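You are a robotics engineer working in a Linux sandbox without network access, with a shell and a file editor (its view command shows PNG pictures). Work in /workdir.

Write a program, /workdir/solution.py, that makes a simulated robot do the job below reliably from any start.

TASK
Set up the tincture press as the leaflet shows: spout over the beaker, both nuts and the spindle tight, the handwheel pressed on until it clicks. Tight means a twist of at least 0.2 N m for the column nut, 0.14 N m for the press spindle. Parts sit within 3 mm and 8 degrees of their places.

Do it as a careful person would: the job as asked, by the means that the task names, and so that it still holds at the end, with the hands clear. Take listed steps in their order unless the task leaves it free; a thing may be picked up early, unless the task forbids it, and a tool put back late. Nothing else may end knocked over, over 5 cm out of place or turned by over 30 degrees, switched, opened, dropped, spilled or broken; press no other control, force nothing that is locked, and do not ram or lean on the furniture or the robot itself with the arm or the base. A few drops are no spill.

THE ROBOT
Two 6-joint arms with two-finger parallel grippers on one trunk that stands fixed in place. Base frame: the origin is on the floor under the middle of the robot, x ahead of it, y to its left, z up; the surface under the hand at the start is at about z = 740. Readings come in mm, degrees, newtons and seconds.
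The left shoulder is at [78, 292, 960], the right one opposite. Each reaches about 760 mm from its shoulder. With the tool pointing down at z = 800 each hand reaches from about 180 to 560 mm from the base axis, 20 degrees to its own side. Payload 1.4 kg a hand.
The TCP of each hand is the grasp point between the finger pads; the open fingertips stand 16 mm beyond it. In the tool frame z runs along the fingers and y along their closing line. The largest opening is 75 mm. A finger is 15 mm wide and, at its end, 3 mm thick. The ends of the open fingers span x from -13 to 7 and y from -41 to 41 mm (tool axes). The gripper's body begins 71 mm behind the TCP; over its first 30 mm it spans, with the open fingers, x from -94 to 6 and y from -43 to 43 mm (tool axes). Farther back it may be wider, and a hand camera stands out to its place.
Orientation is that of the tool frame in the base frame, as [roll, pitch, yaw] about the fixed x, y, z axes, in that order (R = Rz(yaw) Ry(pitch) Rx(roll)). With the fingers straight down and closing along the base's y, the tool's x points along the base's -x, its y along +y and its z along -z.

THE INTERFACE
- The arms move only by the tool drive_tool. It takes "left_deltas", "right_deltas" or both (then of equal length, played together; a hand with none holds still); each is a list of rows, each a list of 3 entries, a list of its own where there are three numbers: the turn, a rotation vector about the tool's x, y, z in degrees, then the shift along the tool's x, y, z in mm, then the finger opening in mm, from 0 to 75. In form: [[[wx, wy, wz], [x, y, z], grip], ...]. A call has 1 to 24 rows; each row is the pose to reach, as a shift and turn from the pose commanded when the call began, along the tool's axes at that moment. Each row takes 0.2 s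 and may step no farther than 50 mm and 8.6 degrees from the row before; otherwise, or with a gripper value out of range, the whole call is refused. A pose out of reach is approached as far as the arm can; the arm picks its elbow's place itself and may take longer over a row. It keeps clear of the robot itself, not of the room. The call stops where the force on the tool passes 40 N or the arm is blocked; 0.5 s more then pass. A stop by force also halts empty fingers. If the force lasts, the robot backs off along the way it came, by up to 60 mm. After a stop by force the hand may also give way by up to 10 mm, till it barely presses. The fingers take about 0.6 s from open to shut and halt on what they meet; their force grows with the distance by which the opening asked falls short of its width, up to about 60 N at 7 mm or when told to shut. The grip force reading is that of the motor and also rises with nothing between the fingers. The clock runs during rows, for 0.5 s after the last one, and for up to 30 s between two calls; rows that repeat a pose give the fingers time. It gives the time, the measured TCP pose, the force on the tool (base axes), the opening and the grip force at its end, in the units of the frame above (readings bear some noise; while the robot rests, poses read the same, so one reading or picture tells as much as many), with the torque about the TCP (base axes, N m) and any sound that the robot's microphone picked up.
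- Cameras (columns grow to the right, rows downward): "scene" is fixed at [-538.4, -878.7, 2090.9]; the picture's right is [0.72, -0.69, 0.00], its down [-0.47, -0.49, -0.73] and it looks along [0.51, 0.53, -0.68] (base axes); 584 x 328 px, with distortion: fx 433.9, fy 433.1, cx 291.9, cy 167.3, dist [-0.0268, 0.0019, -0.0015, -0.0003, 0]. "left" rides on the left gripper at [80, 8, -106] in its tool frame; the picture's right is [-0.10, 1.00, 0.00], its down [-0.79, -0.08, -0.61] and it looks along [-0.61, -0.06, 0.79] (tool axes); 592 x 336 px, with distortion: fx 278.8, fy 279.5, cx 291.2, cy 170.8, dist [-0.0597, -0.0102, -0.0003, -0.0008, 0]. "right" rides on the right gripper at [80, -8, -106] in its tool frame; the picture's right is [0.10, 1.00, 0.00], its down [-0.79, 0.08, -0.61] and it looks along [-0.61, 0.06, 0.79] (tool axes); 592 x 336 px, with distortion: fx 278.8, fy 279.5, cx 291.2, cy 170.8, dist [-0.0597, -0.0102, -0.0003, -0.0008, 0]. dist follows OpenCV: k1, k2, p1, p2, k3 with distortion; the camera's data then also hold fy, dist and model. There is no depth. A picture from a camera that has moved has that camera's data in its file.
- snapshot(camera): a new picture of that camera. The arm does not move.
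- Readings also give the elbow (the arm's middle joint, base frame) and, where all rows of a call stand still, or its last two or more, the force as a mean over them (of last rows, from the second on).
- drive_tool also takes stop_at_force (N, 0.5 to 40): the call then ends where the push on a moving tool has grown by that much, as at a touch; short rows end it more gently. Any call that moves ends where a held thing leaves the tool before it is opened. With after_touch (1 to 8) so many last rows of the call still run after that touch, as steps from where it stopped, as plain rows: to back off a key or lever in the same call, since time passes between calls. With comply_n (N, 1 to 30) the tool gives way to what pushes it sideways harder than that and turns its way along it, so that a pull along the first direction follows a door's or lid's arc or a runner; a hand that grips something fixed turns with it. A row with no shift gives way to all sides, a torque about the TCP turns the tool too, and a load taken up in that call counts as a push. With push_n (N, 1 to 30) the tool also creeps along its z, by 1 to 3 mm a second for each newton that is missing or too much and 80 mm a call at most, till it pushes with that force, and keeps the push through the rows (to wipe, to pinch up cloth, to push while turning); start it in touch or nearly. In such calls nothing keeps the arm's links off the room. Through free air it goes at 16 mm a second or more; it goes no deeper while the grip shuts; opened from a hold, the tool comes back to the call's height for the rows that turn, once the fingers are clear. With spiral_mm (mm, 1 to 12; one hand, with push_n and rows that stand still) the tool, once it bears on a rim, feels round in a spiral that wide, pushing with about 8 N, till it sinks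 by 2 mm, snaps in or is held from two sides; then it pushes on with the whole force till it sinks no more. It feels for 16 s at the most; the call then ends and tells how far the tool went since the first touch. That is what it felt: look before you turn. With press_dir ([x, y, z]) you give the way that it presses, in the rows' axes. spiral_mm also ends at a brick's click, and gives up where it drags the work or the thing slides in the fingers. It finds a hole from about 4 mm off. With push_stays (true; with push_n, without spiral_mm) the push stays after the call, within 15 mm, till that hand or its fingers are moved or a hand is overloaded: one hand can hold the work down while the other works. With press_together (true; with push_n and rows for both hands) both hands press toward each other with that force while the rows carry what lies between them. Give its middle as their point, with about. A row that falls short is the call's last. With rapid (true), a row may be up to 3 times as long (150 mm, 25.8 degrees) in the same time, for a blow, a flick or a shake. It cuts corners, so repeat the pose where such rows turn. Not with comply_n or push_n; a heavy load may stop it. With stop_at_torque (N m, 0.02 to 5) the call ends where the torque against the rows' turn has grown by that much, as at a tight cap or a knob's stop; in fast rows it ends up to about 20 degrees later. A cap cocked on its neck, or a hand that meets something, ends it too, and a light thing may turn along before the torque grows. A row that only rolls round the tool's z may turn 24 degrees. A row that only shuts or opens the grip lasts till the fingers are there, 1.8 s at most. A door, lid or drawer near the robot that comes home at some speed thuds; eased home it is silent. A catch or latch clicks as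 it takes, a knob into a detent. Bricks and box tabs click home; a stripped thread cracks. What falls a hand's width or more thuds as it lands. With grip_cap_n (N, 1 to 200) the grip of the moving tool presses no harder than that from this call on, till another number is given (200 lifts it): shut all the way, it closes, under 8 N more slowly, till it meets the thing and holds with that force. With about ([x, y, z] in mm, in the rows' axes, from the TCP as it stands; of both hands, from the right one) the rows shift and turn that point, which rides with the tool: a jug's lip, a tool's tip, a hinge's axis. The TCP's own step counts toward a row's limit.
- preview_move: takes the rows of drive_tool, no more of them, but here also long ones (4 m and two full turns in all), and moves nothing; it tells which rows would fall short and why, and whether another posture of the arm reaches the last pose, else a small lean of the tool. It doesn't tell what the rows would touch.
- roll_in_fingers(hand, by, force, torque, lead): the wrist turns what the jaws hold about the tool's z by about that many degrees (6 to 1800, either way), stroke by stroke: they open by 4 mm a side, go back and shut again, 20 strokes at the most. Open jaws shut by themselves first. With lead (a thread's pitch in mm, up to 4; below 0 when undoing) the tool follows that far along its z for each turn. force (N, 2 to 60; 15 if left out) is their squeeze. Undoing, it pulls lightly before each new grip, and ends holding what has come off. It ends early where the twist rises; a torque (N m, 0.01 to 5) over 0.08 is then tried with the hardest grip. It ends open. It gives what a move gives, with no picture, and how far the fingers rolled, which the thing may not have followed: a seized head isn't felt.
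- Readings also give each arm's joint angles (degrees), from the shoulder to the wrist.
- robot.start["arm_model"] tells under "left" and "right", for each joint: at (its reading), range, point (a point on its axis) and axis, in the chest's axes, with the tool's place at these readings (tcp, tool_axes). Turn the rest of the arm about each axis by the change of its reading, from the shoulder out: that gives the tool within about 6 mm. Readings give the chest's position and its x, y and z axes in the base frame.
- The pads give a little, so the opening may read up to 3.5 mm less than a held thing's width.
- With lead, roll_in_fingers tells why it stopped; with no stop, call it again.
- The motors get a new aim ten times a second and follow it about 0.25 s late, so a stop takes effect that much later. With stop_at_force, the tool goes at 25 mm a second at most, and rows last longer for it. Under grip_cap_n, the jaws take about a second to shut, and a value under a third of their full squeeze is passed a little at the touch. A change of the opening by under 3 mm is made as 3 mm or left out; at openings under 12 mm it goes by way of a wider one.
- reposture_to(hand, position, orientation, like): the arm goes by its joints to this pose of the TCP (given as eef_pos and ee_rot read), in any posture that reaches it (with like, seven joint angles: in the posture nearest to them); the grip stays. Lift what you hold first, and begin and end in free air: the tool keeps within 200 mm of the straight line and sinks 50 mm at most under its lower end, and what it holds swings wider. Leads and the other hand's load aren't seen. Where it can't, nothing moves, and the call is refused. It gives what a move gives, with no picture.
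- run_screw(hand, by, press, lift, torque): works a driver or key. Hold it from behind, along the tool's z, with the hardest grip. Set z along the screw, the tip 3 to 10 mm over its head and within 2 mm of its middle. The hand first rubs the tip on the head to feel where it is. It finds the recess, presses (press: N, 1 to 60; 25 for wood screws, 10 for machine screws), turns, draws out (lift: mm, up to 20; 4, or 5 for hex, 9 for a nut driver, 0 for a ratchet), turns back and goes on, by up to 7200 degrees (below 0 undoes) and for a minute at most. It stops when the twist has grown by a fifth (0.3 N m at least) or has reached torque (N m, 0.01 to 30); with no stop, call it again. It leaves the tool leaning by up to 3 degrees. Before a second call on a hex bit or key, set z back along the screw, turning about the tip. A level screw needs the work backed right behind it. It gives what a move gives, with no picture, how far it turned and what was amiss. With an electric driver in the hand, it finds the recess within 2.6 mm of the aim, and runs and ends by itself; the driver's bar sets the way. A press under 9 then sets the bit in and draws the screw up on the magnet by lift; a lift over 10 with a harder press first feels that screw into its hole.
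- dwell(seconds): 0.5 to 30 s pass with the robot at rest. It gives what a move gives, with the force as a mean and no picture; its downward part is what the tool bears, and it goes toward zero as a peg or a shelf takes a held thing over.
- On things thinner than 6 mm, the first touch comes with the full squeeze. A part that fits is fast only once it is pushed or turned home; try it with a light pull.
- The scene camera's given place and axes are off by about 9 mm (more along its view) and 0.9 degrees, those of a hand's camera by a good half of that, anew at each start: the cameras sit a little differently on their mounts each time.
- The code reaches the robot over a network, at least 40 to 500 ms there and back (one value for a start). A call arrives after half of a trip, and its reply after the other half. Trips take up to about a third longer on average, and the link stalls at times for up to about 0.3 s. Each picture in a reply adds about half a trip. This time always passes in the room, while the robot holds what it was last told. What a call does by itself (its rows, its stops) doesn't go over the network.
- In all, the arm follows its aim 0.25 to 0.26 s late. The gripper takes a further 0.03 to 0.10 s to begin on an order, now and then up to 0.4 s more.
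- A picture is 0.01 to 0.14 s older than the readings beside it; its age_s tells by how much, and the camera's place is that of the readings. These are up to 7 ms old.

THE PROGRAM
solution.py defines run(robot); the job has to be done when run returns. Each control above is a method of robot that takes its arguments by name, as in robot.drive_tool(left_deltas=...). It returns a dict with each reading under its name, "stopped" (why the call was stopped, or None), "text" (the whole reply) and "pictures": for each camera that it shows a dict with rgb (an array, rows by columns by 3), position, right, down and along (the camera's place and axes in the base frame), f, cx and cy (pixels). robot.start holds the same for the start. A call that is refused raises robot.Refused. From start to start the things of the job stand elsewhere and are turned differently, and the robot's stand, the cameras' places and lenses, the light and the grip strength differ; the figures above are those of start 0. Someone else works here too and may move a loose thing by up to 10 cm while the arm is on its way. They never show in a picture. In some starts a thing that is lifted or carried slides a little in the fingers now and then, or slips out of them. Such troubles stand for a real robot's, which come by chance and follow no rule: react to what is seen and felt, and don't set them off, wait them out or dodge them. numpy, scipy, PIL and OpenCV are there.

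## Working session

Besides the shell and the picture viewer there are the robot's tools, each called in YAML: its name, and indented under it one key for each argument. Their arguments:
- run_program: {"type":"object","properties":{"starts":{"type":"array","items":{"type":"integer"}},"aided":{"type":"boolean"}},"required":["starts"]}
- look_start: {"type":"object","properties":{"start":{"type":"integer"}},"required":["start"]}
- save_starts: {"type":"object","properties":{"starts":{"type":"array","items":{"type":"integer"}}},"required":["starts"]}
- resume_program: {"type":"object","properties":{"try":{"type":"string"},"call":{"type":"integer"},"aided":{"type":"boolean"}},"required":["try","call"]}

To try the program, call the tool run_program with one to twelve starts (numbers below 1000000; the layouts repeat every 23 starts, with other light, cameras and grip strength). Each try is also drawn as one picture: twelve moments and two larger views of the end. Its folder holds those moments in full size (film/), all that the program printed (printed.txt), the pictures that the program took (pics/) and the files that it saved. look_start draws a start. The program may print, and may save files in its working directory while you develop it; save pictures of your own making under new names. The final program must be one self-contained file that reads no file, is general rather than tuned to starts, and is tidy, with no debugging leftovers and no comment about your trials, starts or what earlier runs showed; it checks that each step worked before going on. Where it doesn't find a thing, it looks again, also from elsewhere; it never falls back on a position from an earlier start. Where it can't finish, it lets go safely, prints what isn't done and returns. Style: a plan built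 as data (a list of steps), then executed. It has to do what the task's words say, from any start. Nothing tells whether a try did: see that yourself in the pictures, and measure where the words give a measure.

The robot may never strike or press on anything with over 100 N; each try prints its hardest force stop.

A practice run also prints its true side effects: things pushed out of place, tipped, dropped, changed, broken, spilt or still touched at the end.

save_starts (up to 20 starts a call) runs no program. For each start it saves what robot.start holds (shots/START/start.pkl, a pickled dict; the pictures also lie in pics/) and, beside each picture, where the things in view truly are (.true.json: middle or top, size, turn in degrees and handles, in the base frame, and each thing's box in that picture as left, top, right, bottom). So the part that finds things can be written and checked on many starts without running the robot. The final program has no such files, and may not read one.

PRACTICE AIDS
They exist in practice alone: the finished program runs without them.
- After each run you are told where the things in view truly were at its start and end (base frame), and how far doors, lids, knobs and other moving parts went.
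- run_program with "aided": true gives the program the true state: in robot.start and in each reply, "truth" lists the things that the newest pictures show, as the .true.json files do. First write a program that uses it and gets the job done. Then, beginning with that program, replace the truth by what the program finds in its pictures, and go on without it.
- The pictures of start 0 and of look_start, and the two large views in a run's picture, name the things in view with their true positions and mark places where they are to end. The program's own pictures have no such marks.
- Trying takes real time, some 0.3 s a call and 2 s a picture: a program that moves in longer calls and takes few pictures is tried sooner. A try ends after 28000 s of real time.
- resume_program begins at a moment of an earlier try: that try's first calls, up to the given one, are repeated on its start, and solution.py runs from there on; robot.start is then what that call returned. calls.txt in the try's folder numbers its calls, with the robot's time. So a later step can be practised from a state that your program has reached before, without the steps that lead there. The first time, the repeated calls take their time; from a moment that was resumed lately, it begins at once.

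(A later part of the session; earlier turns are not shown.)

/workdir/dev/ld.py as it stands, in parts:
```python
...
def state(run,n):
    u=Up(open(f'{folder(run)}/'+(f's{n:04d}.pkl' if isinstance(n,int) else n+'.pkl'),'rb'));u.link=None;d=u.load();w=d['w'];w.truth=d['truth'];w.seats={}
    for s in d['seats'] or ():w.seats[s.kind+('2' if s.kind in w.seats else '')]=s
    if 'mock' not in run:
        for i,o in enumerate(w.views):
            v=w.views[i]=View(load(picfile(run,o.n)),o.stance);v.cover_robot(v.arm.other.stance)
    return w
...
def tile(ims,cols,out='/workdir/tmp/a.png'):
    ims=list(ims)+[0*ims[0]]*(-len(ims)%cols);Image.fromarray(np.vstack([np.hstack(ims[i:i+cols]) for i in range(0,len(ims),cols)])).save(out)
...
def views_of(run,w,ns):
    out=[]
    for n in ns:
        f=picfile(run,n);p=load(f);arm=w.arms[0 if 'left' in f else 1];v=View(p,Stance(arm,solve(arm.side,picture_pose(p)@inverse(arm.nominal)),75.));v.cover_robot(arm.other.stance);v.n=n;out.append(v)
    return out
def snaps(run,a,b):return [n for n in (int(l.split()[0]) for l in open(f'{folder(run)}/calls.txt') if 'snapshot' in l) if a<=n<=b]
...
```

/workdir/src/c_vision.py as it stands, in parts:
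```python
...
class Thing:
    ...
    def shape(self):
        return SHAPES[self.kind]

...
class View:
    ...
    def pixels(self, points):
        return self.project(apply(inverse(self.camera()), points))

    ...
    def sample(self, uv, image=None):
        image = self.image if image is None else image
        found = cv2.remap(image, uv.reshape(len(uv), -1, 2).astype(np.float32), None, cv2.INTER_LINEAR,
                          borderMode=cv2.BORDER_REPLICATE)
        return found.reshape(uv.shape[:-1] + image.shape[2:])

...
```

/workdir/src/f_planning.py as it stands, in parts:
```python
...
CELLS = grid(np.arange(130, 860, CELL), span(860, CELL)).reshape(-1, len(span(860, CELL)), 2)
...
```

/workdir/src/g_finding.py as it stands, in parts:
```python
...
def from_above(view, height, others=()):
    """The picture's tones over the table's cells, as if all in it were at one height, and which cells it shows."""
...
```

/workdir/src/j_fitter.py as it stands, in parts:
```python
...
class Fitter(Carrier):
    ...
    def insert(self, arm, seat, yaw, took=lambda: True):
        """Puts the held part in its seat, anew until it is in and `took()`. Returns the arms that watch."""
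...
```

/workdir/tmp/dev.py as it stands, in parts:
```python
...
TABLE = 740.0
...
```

```bash
cd /workdir; cat src/j_*.py
```

```text
# ---------------------------------------------------------------- putting the press together

# Where to try, in mm from the seat's middle, when a part will not go in.
FEELERS = ((0, 0, 0), (0, 0, 0), (0.9, 0, 0), (-0.9, 0, 0), (0, 0.9, 0), (0, -0.9, 0))
# Forces (N) and sizes of shaking that ease a part down once it has entered.
EASINGS = ((3, 1.3), (3, 2.0), (5, 1.3), (2, 2.6), (6, 2.0))
# Grips for turning an upright part.
TWIST_GRIPS = {"nut": pinch(3, 6, np.arange(0.0, 61, 5)), "spindle": pinch(62, 6, np.arange(0.0, 91, 7.5))}


@dataclass(eq=False)
class Seat:
    """Where a part belongs. `entry`, `halt` and `slack` are heights above its home."""
    kind: str
    on: str  # the part that it is centred on
    height: float  # of its underside over that part's
    entry: float  # where it first meets what guides it
    halt: float = 0.0  # how far the hand takes it
    slack: float = 1.8  # how much higher still counts as in
    at: tuple = PEDESTAL
    marks: tuple = ((0.0, 0.0, 0.0),)  # the points of the part that are lined up
    aim: float = 1.0  # how exactly it must be lined up
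    reach: float = 430.0  # up to which distance from the shoulder the arm is exact enough
    pitch: float = 0.0  # of its thread
    twist: float = 0.0  # N m that it is tightened to
    thing: Thing = None

    def strain(self, distance):
        return (np.maximum(distance - self.reach, 0) / 80) ** 2 + (np.maximum(275 - distance, 0) / 40) ** 2


class Fitter(Carrier):
    """Seats, screws on and presses on the parts."""

    def part_for(self, seat):
        """The part for a seat; of the nuts, one that is still loose."""
        if seat.thing is None:
            loose = [thing for thing in self.parts if thing.kind == seat.kind and thing.parent is None]
            return min(loose, key=lambda thing: norm(thing.position - self.place(seat)[:3, 3]))
        return seat.thing

    def place(self, seat, yaw=0.0, rise=0.0):
        on = self.part(seat.on)
        x, y, _ = apply(on.pose, np.r_[seat.at, 0] if on is self.base else on.shape.height * UP)
        return raised(pose(rot_z(yaw_of(self.base.pose) + yaw), [x, y, on.position[2] + seat.height]), rise)

    def rise(self, seat):
        return seat.thing.position[2] - self.place(seat)[2, 3]

    def place_base(self, seats):
        """Draws the base to where the arms work well on those seats."""
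        def merit(places):
            total = 0.0
            for seat in seats:
                spot, part = apply(places, np.r_[seat.at, 0]), self.part_for(seat)
                far = [reach_of(side, part.middle) > 590 and side != self.nearest_side(part) for side in SIGN]
                reaches = [reach_of(side, spot) for side in SIGN]
                total += np.min([seat.strain(reach) + RELAY * relay for reach, relay in zip(reaches, far)], 0)
                total += (np.maximum(np.max(reaches, 0) - seat.reach - 150, 0) / 200) ** 2
            return total

        for _ in range(4):
            if not self.haul(self.base, merit, merit(self.base.pose) - RELAY):
                break

    def seating(self, seat):
        """Prices an arm's grips for seating the part."""
        def costs(side, grips):
            T, entry = self.place(seat, 0, seat.halt), seat.entry - seat.halt
            if seat.pitch:
                found = self.room.sweeps(side, seat.thing, T, grips, 0, entry + HOVER, 135)[0]
            else:
                found = self.room.seat_costs(side, seat.thing, T @ HANDLING[seat.kind].spins, grips, entry).min(0)
            return found + seat.strain(reach_of(side, T[:3, 3]))

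        return costs

    def watch(self, arm, seat):
        """Brings the other hand's camera to look at the seat from the side. Returns the arms that see it."""
        points = apply(self.place(seat, 0, seat.entry + np.array([-12.0, -4, 4, 12, 20])), np.array(seat.marks))
        q = self.room.vantage(arm.other, points.reshape(-1, 3), [15, 28, 42], [260, 320, 390, 480], crosswise=True)
        return [arm, arm.other] if self.reaches(arm.other, q, 0) else [arm]

    def see_seat(self, arm, eyes, seat, slip=1.0):
        return self.see_held(arm, eyes, self.base, self.part(seat.on), slip=slip)

    def touch_down(self, arm, eyes, seat, yaw, aside):
        """Lines the part up just over its seat, then lowers it by the shoulder alone, while friction holds the rest."""
        thing, marks = seat.thing, np.array(seat.marks)
        for patience in (0.8, 1.0, 1.2, 1.5, 2.0):
            arc = twists(arm.side, arm.stance.true_joints(), thing.position)[:3, 1]
            q = solve(arm.side, shifted(self.place(seat, yaw, seat.entry), aside) @ inverse(thing.local))
            if self.room.clearances(arm.side, q[None], arm.opening)[0, 2:].min() < -4:
                raise Setback(f"the {seat.kind} has turned too far in the fingers")
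            arm.settle(forward(arm.side, q + [0, 6 / arc[2], 0, 0, 0, 0]), speed=8)
            self.see_seat(arm, eyes, seat, 0.3)
            off = apply(thing.pose, marks) - apply(self.place(seat, yaw, seat.entry), marks) - aside
            above = off[:, 2].mean()
            if norm((off - arc * above / arc[2])[:, :2]).max() < patience * seat.aim:
                break
        q = arm.aim.copy()
        q[1] = arm.joints[1] - (above + 4) / arc[2] - arm.sag[1] + STICTION[1] * arm.friction[1] + 0.3
        arm.run(list(np.linspace(arm.aim, q, 6)[1:]) + [q])
        self.see_seat(arm, eyes, seat, 0.5)

    def ease_down(self, arm, eyes, seat, yaw):
        """Pushes the part lightly and shakes it. Tells whether it went all the way in."""
        thing = seat.thing
        for number, (force, shake) in enumerate(EASINGS):
            rise = self.rise(seat)
            if number > 1:
                arm.glide(self.place(seat, yaw, rise + 3) @ inverse(thing.local), speed=4)
            to = seat.halt if rise < seat.entry - 3 else max(seat.halt, seat.entry - 8)
            arm.bear([self.place(seat, yaw, to) @ inverse(thing.local)], thing.local[:3, 3],
                     -force * UP * (seat.kind != "herb"), shake=shake)
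            self.see_seat(arm, eyes, seat)
            if self.rise(seat) < seat.halt + seat.slack:
                return True
            if self.rise(seat) > seat.entry - 3:
                return False
        return False

    def insert(self, arm, seat, yaw, took=lambda: True):
        """Puts the held part in its seat, anew until it is in and `took()`. Returns the arms that watch."""
        thing = seat.thing
        self.make_way(arm)
        self.travel(arm, self.place(seat, yaw, seat.entry + HOVER) @ inverse(thing.local))
        for aside in FEELERS:
            eyes = self.watch(arm, seat)
            if not self.see_seat(arm, eyes, seat):
                raise Setback(f"the {seat.kind} does not show in the fingers")
            self.touch_down(arm, eyes, seat, yaw, aside)
            if self.ease_down(arm, eyes, seat, yaw) and took():
                return eyes
            arm.bear([self.place(seat, yaw, seat.entry + 9) @ inverse(thing.local)], thing.local[:3, 3], 0 * UP, 6, 1.3)
        raise Setback(f"the {seat.kind} would not go in")

    def stack(self, seat):
        """Sets a part in its seat, lets go, and looks whether it sits right."""
        thing = seat.thing = self.part_for(seat)
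        arm, spins = self.fetch(thing, self.seating(seat)), HANDLING[seat.kind].spins
        costs = self.room.seat_costs(arm.side, thing, self.place(seat, 0, seat.halt) @ spins, inverse(thing.local)[None],
                                     seat.entry - seat.halt)
        yaw = HANDLING[seat.kind].turns[self.best(costs)[0]]
        eyes = self.insert(arm, seat, yaw)
        arm.relax()
        self.let_go(arm, self.base, raised(thing.pose, -seat.halt), (1.5, 1.5, 1.5, 2, 2, 2))
        seated = inverse(self.base.pose) @ self.place(seat, yaw_of(thing.local))
        self.see(eyes[::-1], self.base, self.part(seat.on), thing, guesses=[thing.local, seated])
        miss = inverse(self.place(seat, yaw)) @ thing.pose
        flaw = max(norm(miss[:2, 3]) / 2.5, miss[2, 3] / (seat.slack + 1), tilt_of(miss) / 4,
                   abs(yaw_of(miss)) / 5 if seat.kind == "pan" else 0)
        if flaw > 1 + self.whim / 3 and thing.support >= 0.4 and seat.kind != "herb":
            raise Setback(f"the {seat.kind} sits askew")
        self.settle_in(seat, max(0, self.rise(seat)) if seat.kind == "wheel" else 0)
        for view in self.views:
            self.belief.match(view, thing, 0.5)

    def settle_in(self, seat, rise):
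        """Takes the part to stand upright on its seat's axis."""
        T = pose(rot_z(yaw_of(seat.thing.pose)), self.place(seat, 0, rise)[:3, 3])
        self.belief.put(seat.thing, self.base, inverse(self.base.pose) @ T, (0.7, 0.7, 1, 0.4, 0.4, 2))

    def turn(self, arm, T, grip, first, last, force, **options):
        """Swings the hand round a part at T to the last of two yaws, bearing down. Returns the yaw that it gets to."""
        def yaw():
            middle = (first + last) / 2
            return middle + wrap(yaw_of(inverse(T) @ arm.pose @ inverse(grip)) - middle)

        hands = T @ pose(rot_z(np.linspace(yaw(), last, 17)[1:])) @ grip
        with contextlib.suppress(Stop):
            arm.bear(list(hands), apply(inverse(grip), grip[2, 3] * UP), -force * UP, speed=35, **options)
        return yaw()

    def start_thread(self, seat):
        """Sets the part on its thread and turns it until a light pull no longer lifts it."""
        thing = seat.thing
        arm = self.fetch(thing, self.seating(seat))
        (cost,), (first,), (last,) = self.room.sweeps(
            arm.side, thing, self.place(seat, 0, seat.halt), inverse(thing.local)[None], 0, seat.entry + HOVER - seat.halt, 135)

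        def took():
            self.park(arm.other)
            T, grip = self.place(seat, 0, self.rise(seat)), inverse(thing.local)
            self.turn(arm, T, grip, first, last, 4)
            height = thing.position[2]
            arm.bear([arm.pose], thing.local[:3, 3], 4 * UP, shake=1.3)
            lifted = thing.position[2] - height
            arm.relax()
            if lifted > 4:
                self.turn(arm, raised(T, lifted), grip, last, first, 0)
            return lifted <= 4

        self.insert(arm, seat, first, took)
        self.let_go(arm, self.base, pose(rot_z(yaw_of(thing.pose)), self.place(seat, 0, seat.halt - 1)[:3, 3]), (0.7, 0.7, 2, 0.4, 0.4, 2))

    def screw_on(self, seat):
        """Starts a part on its thread and turns it, stroke by stroke, until the twist stops two strokes running."""
        thing = seat.thing = self.part_for(seat)
        if thing.parent is not self.base:
            self.start_thread(seat)
        handling, grips, rise = HANDLING[seat.kind], TWIST_GRIPS[seat.kind], max(self.rise(seat), 0)
        sweeps = np.array([self.room.sweeps(arm.side, thing, self.place(seat, 0, rise), grips, rise, 0, 210) for arm in self.arms])
        a, g = self.best(sweeps[:, 0] + (180 - tilt_of(grips)) / 50)
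        arm, grip, (first, last) = self.arms[a], grips[g], sweeps[a, 1:, g]
        self.make_way(arm)
        self.travel(arm, backed_off(self.place(seat, first, rise) @ grip, 30), handling.loose)
        self.see([arm], self.base, thing)
        stalled, at_home = False, 0.0
        for _ in range(int((rise / seat.pitch + 3) * 360 / (first - last) * 1.5)):
            T = self.place(seat, 0, max(self.rise(seat), 0))
            if norm(arm.pose[:3, 3] - (T @ pose(rot_z(first)) @ grip)[:3, 3]) > 2.5:
                arm.settle(T @ pose(rot_z(first)) @ grip, speed=10)
            angle = first - self.stroke(arm, seat, T, grip, first, last)
            self.settle_in(seat, max(self.rise(seat) - seat.pitch * angle / 360, 0))
            self.turn(arm, self.place(seat, 0, self.rise(seat)), grip, last, first, 0)
            self.see([arm], self.base, thing)
            at_home += angle * (self.rise(seat) < seat.slack / 2)
            if (stalled and angle < 25) or at_home > 360 * (1 + seat.slack / seat.pitch):
                return self.withdraw(arm, 30)
            stalled = angle < first - last - 8 and self.rise(seat) < 2 * seat.slack
        raise Setback(f"the {seat.kind} did not come tight")

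    def stroke(self, arm, seat, T, grip, first, last):
        """Grips, turns until the twist is enough, and lets go. Returns the yaw that the hand gets to."""
        handling, near = HANDLING[seat.kind], self.rise(seat) < seat.slack + seat.pitch / 2
        arm.jaws(0, 3, grip_cap_n=handling.force)
        if not handling.fits(arm.opening):
            gone = arm.opening < handling.width / 2
            arm.jaws(handling.loose)
            if gone:
                self.mislay(arm, seat.thing)
            raise Setback(f"the jaws missed the {seat.kind}")
        yaw = self.turn(arm, T, grip, first, last, 2, turn=3 if near else 8, stop_at_torque=seat.twist * (2 - near))
        arm.run([arm.joints - arm.sag] * 4, [0, 0, handling.loose, handling.loose])
        return yaw

    def press_on(self, seat):
        """Sets a part in its seat and presses on its middle, harder and harder, until it clicks."""
        if seat.thing is None or seat.thing.parent is not self.base:
            self.link.clicks = 0
            self.stack(seat)
        if self.link.clicks:
            return
        thing, top = seat.thing, seat.thing.shape.height * UP
        hands = pokes(apply(thing.pose, top) + 2 * UP, ANY_TURN, np.arange(0.0, 61, 5), [0])
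        tips = apply(inverse(hands), apply(thing.pose, top))
        costs = [self.room.costs(arm.side, [hands, backed_off(hands, 25)], 0)
                 + [norm(arm.strain(q, tip, UP)) * 4 for q, tip in zip(solve(arm.side, hands), tips)] for arm in self.arms]
        a, k = self.best(np.array(costs))
        arm, hold = self.arms[a], inverse(thing.pose) @ hands[k]
        self.make_way(arm)
        self.travel(arm, backed_off(hands[k], 25), 0)
        self.see([arm], self.base, thing)
        arm.settle(thing.pose @ hold, speed=6)
        for force in (4, 10, 15, 20, 25, 30, 35):
            if not self.link.clicks:
                arm.bear([raised(thing.pose @ hold, -3)], tips[k], -force * UP, shake=1.0)
        arm.relax()
        self.withdraw(arm, 30)
        if not self.link.clicks:
            raise Setback(f"the {seat.kind} did not click")

    def mislay(self, arm, thing):
        """Draws the hand back and looks for a part that is not where it was taken to be."""
        arm.held = None
        self.belief.put(thing, None, lying(thing.kind, *thing.middle[:2]), doubt_on_table(thing.kind, 10))
        self.withdraw(arm, 45)
        self.search(thing, [], norm(CELLS - thing.middle[:2]) < 200)

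    def recover(self):
        """Frees the hands after a setback; what one of them holds is set down on the table."""
        for arm in self.arms:
            thing = arm.held
            arm.relax()
            if thing is None:
                if self.elbow_room(arm) < 15:
                    arm.jaws(min(75, arm.opening + 12), 3)
                    self.withdraw(arm, 45)
            elif arm.empty:
                self.mislay(arm, thing)
            else:
                if slack(solve(arm.side, raised(arm.pose, 30))) > 0:
                    arm.glide(raised(arm.pose, 30), speed=6)
                self.set_down(arm, *self.room.stops(thing))

    def clear_off(self):
        for arm in self.arms:
            self.make_way(arm)
```

```bash
cd /workdir; cat tmp/t36.py; echo ------; cat dev/exp.py; echo -----; cat dev/ld.py; echo ----; cat dev/mk2.sh dev/nt.sh; ls runs | tail -30
```

```text
import sys;sys.path.insert(0,'/workdir/dev')
from ld import *
import re
cases=[]
for d in sorted(glob.glob('/workdir/runs/020_start*')):
    L=open(d+'/notes.txt').read().split('\n');k=0
    for i,l in enumerate(L):
        if '> grasp True' in l and 'beaker' in l:
            n=int(l.split()[0]);cases.append((d.split('/')[-1],n))
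            m=[int(x.split()[0]) for x in L[i+1:i+6] if ' see ' in x and 'beaker' in x and re.search(r'beaker.*t\d+/[012]$',x.strip())]
            cases+=[(d.split('/')[-1],x) for x in m[:1]]
S=[state(*c) for c in cases];print(len(S))
D=lambda s,z=39.6:Drum(20,0,z,s,hollow=True)
St=lambda r=19.9,z=33.8,**k:Ring(r,z,look=STRIPE,**k)
models={'stripe':Shape(D('bs'),St(),step=2.5),'top+stripe':Shape(D('tbs'),St(),step=2.5),
'topw+stripe':Shape(D('bs'),St(),Ring(19.4,39.6,look=WIRE),step=2.5),'2stripe':Shape(D('bs'),St(),St(),step=2.5),'top+2stripe':Shape(D('tbs'),St(),St(),step=2.5)}
def trial(w,swing):
    t=w.part('beaker');v=next(v for v in w.views if v.arm is t.parent);B=w.belief;sv=B.saved()
    t.local=pose(rot_y(swing),[0,0,8])@pose(p=[0,0,-8])@t.local;B.reset(t,(1.5,1.5,1,2,2,2));B.let_slip(t,2)
    s=B.match(v,t,0.0);ax=t.parent.pose[:3,:3].T@UP;z=t.local[:3,2]
    r=(s,np.degrees(np.arctan2(z[0],-z[2])-np.arctan2(ax[0],-ax[2])),apply(t.local,t.shape.middle));B.restore(sv);return r
if __name__=='__main__':
  for name,m in models.items():
    SHAPES['beaker']=m;R=[]
    for w in S:
        t=w.part('beaker');T=t.pose;t.local=inverse(t.parent.pose)@pose(rot_z(yaw_of(T)),t.middle-m.middle)
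        good=[trial(w,s) for s in(0,-5,5)]
        badr=[r[0] for r in(trial(w,s) for s in(-22,-14,14,22)) if abs(r[1])>8]
        R.append((np.mean([g[0] for g in good]),np.mean([g[1] for g in good]),np.std([g[1] for g in good]),norm(np.std([g[2] for g in good],0)),max(badr+[0])/max(good[0][0],.01)))
    R=np.array(R);print(f'{name:14s} support {R[:,0].mean():.2f} min {R[:,0].min():.2f} tilt mean {R[:,1].mean():.1f} rms {np.sqrt((R[:,1]**2).mean()):.1f} spread {R[:,2].mean():.2f} pos {R[:,3].mean():.2f} false/true mean {R[:,4].mean():.2f} max {R[:,4].max():.2f}')
------


import pickle,traceback,time,os
np.set_printoptions(precision=1,suppress=True,linewidth=250)
KIND={'press base':'base','small beaker':'beaker','drip pan':'pan','drain plate':'plate','press basket':'basket','herb bundle':'herb','press piston':'piston','pressure block':'block','crossbar':'bar','column nut':'nut','press spindle':'spindle','handwheel':'wheel','screw rest':'rest'}
OUT=open('notes.txt','w')
class W: tag='';w=None;r=None;depth=0;keep=True;steps=None;resume=None
def note(*a): print(f'{W.r.n:4d} {W.r.t:4.0f}'+' '*W.depth,*a,file=OUT,flush=True)
class Spy:
    def __init__(s,r): s.r=r;s.start=r.start;s.Refused=r.Refused;s.n=0;s.t=0;s.last=[];s.rep=r.start;s.see(r.start)
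    def see(s,rep):
        tr=rep.get('truth') or []
        if isinstance(tr,dict):tr=tr.get('things',[])
        s.last=[t for t in tr if t['name'] in KIND] or s.last
    def __getattr__(s,name):
        def f(**k):
            rep=getattr(s.r,name)(**k);s.n+=1;s.see(rep);s.t=rep.get('time_s',s.t)
            if name!='snapshot':s.rep=rep
            extra=[l for l in rep['text'].split('\n') if l and not l.startswith(('left','right','time_s','chest'))]
            if extra and name!='snapshot':note('#',name,' | '.join(extra)[:300])
            return rep
        return f
class Pk(pickle.Pickler):
    def persistent_id(s,o):
        if isinstance(o,type) and globals().get(o.__name__) is o:return ('c',o.__name__)
        if isinstance(o,Link):return ('l',o.clicks)
    def reducer_override(s,o):
        if isinstance(o,View):return (object.__new__,(View,),{k:v for k,v in vars(o).items() if k not in('rgb','image','free_depth','edge_maps','stripes')})
        if isinstance(o,np.ndarray) and o.dtype==np.float32 and o.size>30000:return (np.float32,(o.astype(np.float16),))
        return NotImplemented
class Up(pickle.Unpickler):
    def persistent_load(s,p):
        if p[0]=='c':return globals()[p[1]]
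        if s.link is not None:s.link.clicks=p[1]
        return s.link
def keep(name):
    if W.keep:
        with open(name,'wb') as f:Pk(f,4).dump(dict(w=W.w,n=W.r.n,truth=W.r.last,tag=W.tag,seats=getattr(W,'seats',None)))
def tell(t):
    c=t.middle if t.kind!='pan' else apply(t.pose,np.array([0,-11.6,11]));tr=sorted([x for x in W.r.last if KIND[x['name']]==t.kind],key=lambda x:norm(x['centre']-c))
    return f'{t.kind} s{t.support:.2f} '+(f"e{(c-tr[0]['centre']).round().astype(int)} z{tr[0]['centre'][2]-740:.0f} t{tilt_of(t.pose):.0f}/{tr[0]['tilt']}"+(f" y{wrap(yaw_of(t.pose)-tr[0]['yaw']):.0f}" if t.kind in('pan','base') else '') if tr else f'{t.middle.round()}')
def brief(o):
    if isinstance(o,Arm):return o.side[0].upper()
    if isinstance(o,(Thing,Seat)):return o.kind
    if o is None:return '-'
    if isinstance(o,(bool,np.bool_,int,str)):return str(o)
    if isinstance(o,float):return f'{o:.1f}'
    if isinstance(o,Haul):return f'haul c{o.cost:.1f} {brief(o.arm)} pt{o.point} pitch{180-tilt_of(o.hand):.0f} to{o.path[-1][:2,3].round()} way{[t.kind for t in o.in_the_way]}'
    if isinstance(o,np.ndarray) and o.size<=3:return str(o)
    if isinstance(o,np.ndarray) and o.shape==(4,4):return f'{o[:3,3].round()}p{180-tilt_of(o):.0f}'
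    if isinstance(o,(list,tuple)) and len(o)<4:return '('+' '.join(map(brief,o))+')'
    return '.'
def traced(cls,name,after=None,before=True):
    f=getattr(cls,name)
    def g(self,*a,**k):
        if before:note(name,*map(brief,a))
        W.depth+=1
        try:r=f(self,*a,**k)
        finally:W.depth-=1
        if after:note('>',name,after(self,r,*a))
        return r
    setattr(cls,name,g)
def rel(w,seat):
    D=inverse(w.place(seat))@seat.thing.pose;return f'rel{D[:3,3]} tilt{tilt_of(D):.1f} yaw{yaw_of(D):.0f} '+tell(seat.thing)
def lagof(a):return f'lag{a.aim+a.sag-a.joints}'
_look=Arm.look
def look(self):
    v=_look(self);v.n=W.r.n;return v
Arm.look=look
_see=Scout.see
def see(self,arms,*wanted,**k):
    r=_see(self,arms,*wanted,**k);keep(f's{W.r.n:04d}.pkl');note('see',*[a.side[0] for a in arms],*[tell(t) for t in dict.fromkeys(wanted)]);return r
Scout.see=see
traced(Scout,'survey',lambda w,r:[a.offset for a in w.arms].__repr__().replace('array','')+' '+'; '.join(tell(t) for t in w.things))
traced(Scout,'search',lambda w,r,t,*a:f'{r} '+tell(t));traced(Scout,'examine');traced(Scout,'confirm',lambda w,r,a,t:f'{r} '+tell(t),False)
traced(Carrier,'grasp',lambda w,r,a,t,g:f'{r} local{t.local[:3,3]} open{a.opening} pitch{180-tilt_of(a.pose):.0f} '+tell(t))
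for n in 'take','set_down','put_aside','draw_near','free_up','let_go':traced(Carrier,n)
traced(Carrier,'plan_haul',lambda w,r,*a:brief(r),False);traced(Carrier,'drag',lambda w,r,a,t,*x:tell(t)+f' at{t.middle.round()} yaw{yaw_of(t.pose):.0f}')
traced(Fitter,'insert',lambda w,r,a,s,*x:f'reach{reach_of(a.side,s.thing.position):.0f} pitch{180-tilt_of(a.pose):.0f}')
traced(Fitter,'touch_down',lambda w,r,a,e,s,*x:rel(w,s),False);traced(Fitter,'ease_down',lambda w,r,a,e,s,*x:f'{r} '+rel(w,s)+' '+lagof(a),False)
_turn=Fitter.turn
def turn(self,arm,*a,**k):
    r=_turn(self,arm,*a,**k);W.tq=W.r.rep[arm.side+'_torque'];return r
Fitter.turn=turn
traced(Fitter,'stack',lambda w,r,s:rel(w,s),False)
traced(Fitter,'stroke',lambda w,r,a,s,T,g,f,l:f'{f-r:.0f}/{f-l:.0f} T{W.tq} '+rel(w,s),False);traced(Fitter,'recover');traced(Fitter,'start_thread')
def succeeds(action,*arguments):
    try:action(*arguments)
    except Setback as e:
        note('SETBACK',e,[f.name for f in traceback.extract_tb(e.__traceback__) if f.name not in('g','succeeds')]);return False
    return True
_carry=carry_out
def carry_out(fitter,step):
    W.w=fitter;k=W.plan.index(step)
    if W.steps is not None and k not in W.steps:return True
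    W.tag=next((a.kind for a in step.arguments if isinstance(a,Seat)),step.action.__name__);keep(f'step{k:02d}.pkl');note('STEP',k,step.says);ok=_carry(fitter,step);note('DONE' if ok else 'FAILED',k,W.tag);return ok
_plan=make_plan
def make_plan():
    W.plan=_plan();W.seats=[s.arguments[0] for s in W.plan if s.arguments and isinstance(s.arguments[0],Seat)];return W.plan
_run=run
def run(robot):
    W.r=Spy(robot)
    try:
        if W.resume is None:_run(W.r)
        else:
            u=Up(open(W.resume,'rb'));u.link=Link(W.r);d=u.load();W.r.n=d['n'];make_plan()
            for s,o in zip(W.seats,d['seats']):s.thing=o.thing
            all(carry_out(d['w'],s) or not s.needed for s in W.plan[int(W.resume[-6:-4]):])
    except Exception:note(traceback.format_exc());print('EXC')
    note('END cpu',round(time.process_time()))
-----
# load saved states of a run: from ld import *; w=state('018_start0',123)
import os;os.environ['OPENBLAS_NUM_THREADS']='1'
import sys,glob,pickle,time;sys.path.insert(0,'/workdir/dev')
_cwd=os.getcwd();os.chdir('/workdir/tmp')
exec(compile(''.join(open(f).read() for f in sorted(glob.glob('/workdir/src/[a-y]_*.py'))),'/workdir/tmp/dev.py','exec'))
_src=open('/workdir/dev/exp.py').read();exec(_src[_src.index('class Up('):_src.index('def keep(')]);os.chdir(_cwd)
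from truth import load,KIND
from PIL import Image
np.set_printoptions(precision=2,suppress=True,linewidth=220)
def folder(run):return run if '/' in run else f'/workdir/runs/{run}'
def picfile(run,n):
    snaps=[int(l.split()[0]) for l in open(f'{folder(run)}/calls.txt') if 'snapshot' in l]
    pics=sorted([f for f in glob.glob(f'{folder(run)}/pics/*.png') if 'scene' not in f and not f.split('/')[-1].startswith('000')],key=lambda f:int(f.split('/')[-1].split('_')[0]))
    return pics[snaps.index(n)-len(snaps)]
def state(run,n):
    u=Up(open(f'{folder(run)}/'+(f's{n:04d}.pkl' if isinstance(n,int) else n+'.pkl'),'rb'));u.link=None;d=u.load();w=d['w'];w.truth=d['truth'];w.seats={}
    for s in d['seats'] or ():w.seats[s.kind+('2' if s.kind in w.seats else '')]=s
    if 'mock' not in run:
        for i,o in enumerate(w.views):
            v=w.views[i]=View(load(picfile(run,o.n)),o.stance);v.cover_robot(v.arm.other.stance)
    return w
def overlay(v,things,S=2,gam=.7,cov=False):
    im=cv2.resize((255*(v.rgb/255.)**gam).astype(np.uint8),None,fx=S,fy=S,interpolation=cv2.INTER_CUBIC)
    if cov:
        for c in cv2.findContours((v.free_depth<FAR).astype(np.uint8),cv2.RETR_LIST,cv2.CHAIN_APPROX_SIMPLE)[0]:cv2.polylines(im,[c*S],True,(255,255,0))
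    for t in things:
        P,D,w=v.outline(t,things)
        if not len(P):continue
        T=t.pose;uv,n,m=v.linearise(inverse(v.camera()),apply(T,P),D@T[:3,:3].T);d,c=v.find_edges(uv,n,w,2)
        for p,ok in zip(uv,(c>.2)&(np.abs(d)<1.2)):cv2.circle(im,tuple(((p+.5)*S-.5).round().astype(int).tolist()),1,(0,255,0) if ok else (255,0,0),-1)
    return im[::-1,::-1]
def crop(v,things,at,half=(100,70),S=3):
    u=(v.size-1-v.pixels(at)).round().astype(int);u=np.clip(u,half,v.size-half)
    return overlay(v,things,S)[S*(u[1]-half[1]):S*(u[1]+half[1]),S*(u[0]-half[0]):S*(u[0]+half[0])]
def tile(ims,cols,out='/workdir/tmp/a.png'):
    ims=list(ims)+[0*ims[0]]*(-len(ims)%cols);Image.fromarray(np.vstack([np.hstack(ims[i:i+cols]) for i in range(0,len(ims),cols)])).save(out)
def plan_view(w,extra=(),S=.6):
    im=np.full((int(800*S),int(1500*S),3),255,np.uint8);f=lambda P:np.c_[(750-P[:,1])*S,(850-P[:,0])*S].round().astype(np.int32)
    for t in w.things:cv2.polylines(im,[cv2.convexHull(f(t.skin))],True,(0,0,0));cv2.putText(im,t.kind,tuple(f(t.middle[None])[0].tolist()),0,.4,(200,0,0))
    for P in extra:cv2.polylines(im,[cv2.convexHull(f(P))],True,(0,160,0))
    for h in SIGN:
        for r in (3,490,615,700):cv2.circle(im,tuple(f(shoulder(h)[None])[0].tolist()),int(r*S),(190,190,255))
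    cv2.polylines(im,[cv2.convexHull(f(BODY.skin))],True,(99,99,99));return im
def views_of(run,w,ns):
    out=[]
    for n in ns:
        f=picfile(run,n);p=load(f);arm=w.arms[0 if 'left' in f else 1];v=View(p,Stance(arm,solve(arm.side,picture_pose(p)@inverse(arm.nominal)),75.));v.cover_robot(arm.other.stance);v.n=n;out.append(v)
    return out
def snaps(run,a,b):return [n for n in (int(l.split()[0]) for l in open(f'{folder(run)}/calls.txt') if 'snapshot' in l) if a<=n<=b]
if __name__=='__main__':
    run=sys.argv[1];ims=[]
    for a in sys.argv[2:]:
        n,_,k=a.partition(':');w=state(run,int(n))
        ims+=[crop(v,w.things,(w.seats[k].thing if k in w.seats and w.seats[k].thing else w.part(k)).middle) if k else overlay(v,w.things,1 if len(sys.argv)>4 else 2) for v in w.views]
    tile(ims,2 if ims[0].shape[1]<700 and len(ims)>1 else 1)
----
# usage: mk2.sh L ... ; runs mocks two at a time
sh mk.sh
printf '%s\n' "$@" | xargs -P2 -I{} sh -c 'python dev/mock.py {} > tmp/m{}.txt 2>&1'
for a in "$@"; do tail -${N:-3} tmp/m$a.txt; grep -h "FAIL\|SETB\|Error\|MOCK\|^  File" tmp/mock/$a/notes.txt | tail -${K:-8} | cut -c1-170; done
# usage: nt.sh RUN START FROM TO [all]; notes between two call numbers
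awk -v a=$3 -v b=$4 '$1>=a && $1<=b' runs/$1_start$2/notes.txt | { if [ -z "$5" ]; then grep -v " see \|  search \|> search\|let_go"; else cat; fi; } | sed 's/^ *\([0-9]*\) *[0-9]* /\1 /;s/  */ /g;s/\[ /[/g;s/\.\]/]/g;s/\. / /g' | cut -c1-${C:-170}
017_start13
017_start14
017_start23
017_start6
017_start7
017_start8
018_start0
018_start1
018_start11
018_start14
018_start18
018_start2
018_start20
018_start3
018_start5
018_start7
019_start0
019_start1
020_start0
020_start1
020_start10
020_start11
020_start18
020_start2
020_start20
020_start3
020_start4
020_start5
020_start7
020_start9
```

```bash
cd /workdir; cat src/g_*.py | sed -n 1,110p; cat tmp/t37.py; cd tmp; python t37.py 020 2>&1 | tail -40
```

```text
# ---------------------------------------------------------------- finding the parts

# Brightness, red against green and yellow against blue, as logarithms and compared with the table.
TONES = {"block": (-0.8, 0.51, 0.51), "plate": (-0.7, -0.58, -0.99), "herb": (-1.0, -0.19, 0.3),
         "wheel": (-1.35, -0.04, -0.15), "piston": (0.15, -0.04, -0.11), "base": (-1.0, 0.33, 0.3),
         "rest": (-0.5, 0.22, 0.35), "pan": (-0.2, -0.06, -0.18), "bar": (0.25, -0.06, -0.18),
         "basket": (-0.85, -0.01, -0.02), "nut": (-0.45, 0.24, 0.95), "spindle": (-0.1, -0.06, -0.16),
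         "beaker": (-0.05, -0.1, -0.15)}
LANDMARKS = ("block", "plate", "herb", "wheel", "piston", "rest")
# The yaws that a part's footprint tells apart, and the further turns that only its edges do.
YAWS = {"base": ((0, 30, 60, 90, 120, 150), span(180, 6)), "bar": (span(87, 6), (0, -3, 3)),
        "rest": (span(45, 15), (0, -7, 7)), "spindle": (span(85, 10), (0, -5, 5, 180, 175, 185)),
        "pan": ((0,), span(180, 10))}
IN_REACH = np.min([reach_of(side, CELLS) for side in SIGN], 0) < 790


def from_above(view, height, others=()):
    """The picture's tones over the table's cells, as if all in it were at one height, and which cells it shows."""
    points = apply(inverse(view.camera()), np.dstack([CELLS, np.full(CELLS.shape[:2], TABLE + height)]))
    uv = view.project(points)
    tones = np.log(view.sample(uv) + 8) @ np.array([[1 / 3, 1, 0.5], [1 / 3, -1, 0.5], [1 / 3, 0, -1]], np.float32)
    pieces = [apply(thing.pose, np.vstack(solid.skin())) for thing in others for solid in thing.shape.solids]
    tall = cv2.erode(view.depths([piece for piece in pieces if piece[:, 2].max() > TABLE + 45]), np.ones((9, 9), np.uint8))
    ahead = (points[..., 2] > 40) & (norm(points) < 800)
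    return tones, ahead & view.shows(uv, points[..., 2]) & (points[..., 2] < tall[view.index(uv)] + 30)


def table_tone(views):
    """The commonest tone where the table is bound to be."""
    middle = (np.abs(CELLS[..., 0] - 430) < 190) & (np.abs(CELLS[..., 1]) < 450)
    return np.median(np.vstack([tones[shown & middle] for tones, shown in (from_above(v, 0) for v in views)]), 0)


@functools.lru_cache(maxsize=None)
def footprint(kind, yaw):
    """Masks of the cells that a part covers, and of those just around it."""
    shape = SHAPES[kind]
    steps = span(1.1 * shape.radius + 20, CELL)
    body = np.zeros((len(steps), len(steps)), np.uint8)
    for solid in shape.solids[:3 if kind == "spindle" else 1]:
        points = 0.85 * apply(lying(kind, 0, 0, yaw), np.vstack(solid.skin()))[:, 1::-1]
        cv2.fillConvexPoly(body, cv2.convexHull((16 * (points - steps[0]) / CELL).astype(np.int32)), 1, shift=4)
    apart = CELL * cv2.distanceTransform(1 - body, cv2.DIST_L2, 3) - 0.15 * shape.high[1]
    return [(mask / mask.sum()).astype(np.float32) for mask in (body, (apart > 5) & (apart < 18))]


def colour_fit(views, kind, yaws, others):
    """For each yaw and cell: how much it looks like a part of that colour with bare table around it."""
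    tone = np.array(TONES[kind])
    height = 11 if kind == "spindle" else 0.6 * SHAPES[kind].solids[0].corners()[:, 2].max()
    layers = np.zeros((3, *CELLS.shape[:2]), np.float32)
    for view in views:
        tones, shown = from_above(view, height, others)
        shown = shown * (300 / np.maximum(norm(CELLS - view.camera()[:2, 3]), 300)) ** 2
        alike, bare, shaded = (np.exp(-0.5 * np.square((tones - view.arm.table_tone - mean) / spread).sum(-1))
                               for mean, spread in ((tone, [0.45, 0.035, 0.045] + np.abs(tone) * [0, 0.2, 0.22]),
                                                    (0, (0.35, 0.04, 0.05)), (0, (0.7, 0.045, 0.06))))
        layers += shown * np.array([np.ones(bare.shape), np.maximum(alike - bare, 0), shaded])

    def share(layer, mask):
        return cv2.filter2D(layer / np.maximum(layers[0], 0.3), -1, mask) / np.maximum(
            cv2.filter2D(np.minimum(layers[0] / 0.3, 1), -1, mask), 0.7)

    return np.array([share(layers[1], body) * share(layers[2], around) ** 2
                     for body, around in (footprint(kind, yaw) for yaw in yaws)])


def edge_fit(views, thing, others):
    """How well a thing's outline meets edges at best when it is shifted over the table, and its pose there."""
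    reach = 8 + 0.15 * thing.shape.radius + 0.3 * min(thing.shape.height, 70)
    shifts = grid(*[span(reach, max(reach / 9, 2))] * 2).astype(np.float32)
    total, count, T = 0.0, 0.0, thing.pose
    for view in views:
        points, directions, looks = view.outline(thing, others)
        if len(points) >= 14:
            every = 1 + len(points) // 90
            uv, normals, moves = view.linearise(inverse(view.camera()), apply(T, points[::every]),
                                                directions[::every] @ T[:3, :3].T)
            weight = len(points) * norm(moves).mean() ** 2
            tried = uv + np.tensordot(shifts, moves[:, :2], (1, 1))
            total += weight * view.edge_score(tried, normals, looks[::every], 2.0).mean(1)
            count += weight
    return (total.max() / count, shifted(T, np.r_[shifts[total.argmax()], 0])) if count else (0.0, T)


def sightings(views, kind, allowed, others=(), most=4):
    """Scores and poses of what may be a part of that kind among the allowed cells, the best first."""
    yaws, turns = YAWS.get(kind, ((0,), (0,)))
    maps = colour_fit(views, kind, yaws, others)
    colour, found = maps.max(0) * allowed, []
    floor = max(0.03, 0.3 * colour.max())
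    while len(found) < most and colour.max() > floor:
        cell = best_of(-colour)
        yaw = yaws[maps[(slice(None), *cell)].argmax()]
        edges, T = max((edge_fit(views, Thing(kind, lying(kind, *CELLS[cell], yaw + turn)), others) for turn in turns),
                       key=lambda fit: fit[0])
        found.append((colour[cell] * (edges / 0.3) ** 2, T))
        colour[norm(CELLS - CELLS[cell]) < 15 + SHAPES[kind].radius] = 0
    return sorted(found, key=lambda entry: -entry[0])


def line_up(belief, views, kinds, together):
    """Learns the arms' errors roughly, from boldly coloured parts that several pictures show."""
    seen = [(score, view, Thing(kind, T)) for kind in kinds for view in views
            for score, T in sightings([view], kind, IN_REACH, most=2) if score > 0.25]
    seen.sort(key=lambda entry: -entry[0])
    pixels = np.array([view.pixels(thing.middle) for _, view, thing in seen])
    marks = [next(k for k, (_, _, first) in enumerate(seen)
import sys;sys.path.insert(0,'/workdir/dev')
from ld import *
for d in sorted(glob.glob(f'/workdir/runs/{sys.argv[1]}_start*')):
    prev=None;out=[]
    for f in sorted(glob.glob(d+'/s[0-9]*.pkl')):
        n=int(f[-8:-4]);u=Up(open(f,'rb'));u.link=None;D=u.load()
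        b=[x for x in D['truth'] if x['name']=='press base']
        if b:
            c=(b[0]['tilt'],b[0]['foot_top_z'][0])
            if c!=prev:out.append(f"{n}:t{c[0]} z{c[1]:.0f} {b[0]['centre'][:2]} y{b[0]['yaw']:.0f}".replace('.0',''))
            prev=c
    print(d[-7:],len(out),'; '.join(out[:9]))
_start0 1 21:t0 z740 [457, 246] y73
_start1 1 20:t0 z740 [514, 48] y-100
start10 3 21:t0 z740 [508, -84] y-138; 713:t1 z737 [321, -41] y-118; 718:t0 z740 [324, -41] y-118
start11 1 21:t0 z740 [408, -182] y89
start18 1 21:t0 z740 [470, -56] y-90
_start2 1 21:t0 z740 [510, 94] y-28
start20 6 20:t0 z740 [506, 140] y-90; 478:t1 z738 [322, 27] y171; 637:t0 z740 [324, 29] y171; 641:t1 z738 [322, 27] y171; 767:t0 z739 [323, 28] y171; 772:t1 z738 [322, 27] y171
_start3 2 20:t0 z740 [547, 18] y20; 549:t1 z737 [285, -13] y-10
_start4 1 20:t0 z740 [504, -65] y-73
_start5 1 21:t0 z740 [577, 186] y93
_start7 1 20:t0 z740 [431, -457] y43
_start9 1 20:t0 z740 [535, -46] y4
```

```bash
cd /workdir/tmp; cat > t38.py <<'E'
import sys;sys.path.insert(0,'/workdir/dev')
from ld import *
ims=[]
for s in sys.argv[2:]:
    run=f'{sys.argv[1]}_start{s}';w=state(run,'step01');V=views_of(run,w,snaps(run,0,20)[:10])
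    acc=np.zeros((*CELLS.shape[:2],3));n=np.zeros(CELLS.shape[:2])
    for v in V:
        tones,shown=from_above(v,0)
        uv=v.pixels(np.dstack([CELLS,np.full(CELLS.shape[:2],TABLE)]))
        acc+=v.sample(uv)*shown[...,None];n+=shown
    im=(acc/np.maximum(n,1)[...,None]).astype(np.uint8);im[n==0]=(255,0,255)
    im=im[:110].copy()
    for x in (250,300):im[int((x-130)/4),::4]=(0,255,0)
    ims.append(cv2.resize(im[::-1,::-1],None,fx=1.5,fy=1.5))
tile(ims,2)
E
python t38.py 020 0 1 2 3 4 5 7 9 10 11 18 20
```

```text
(no output)
```

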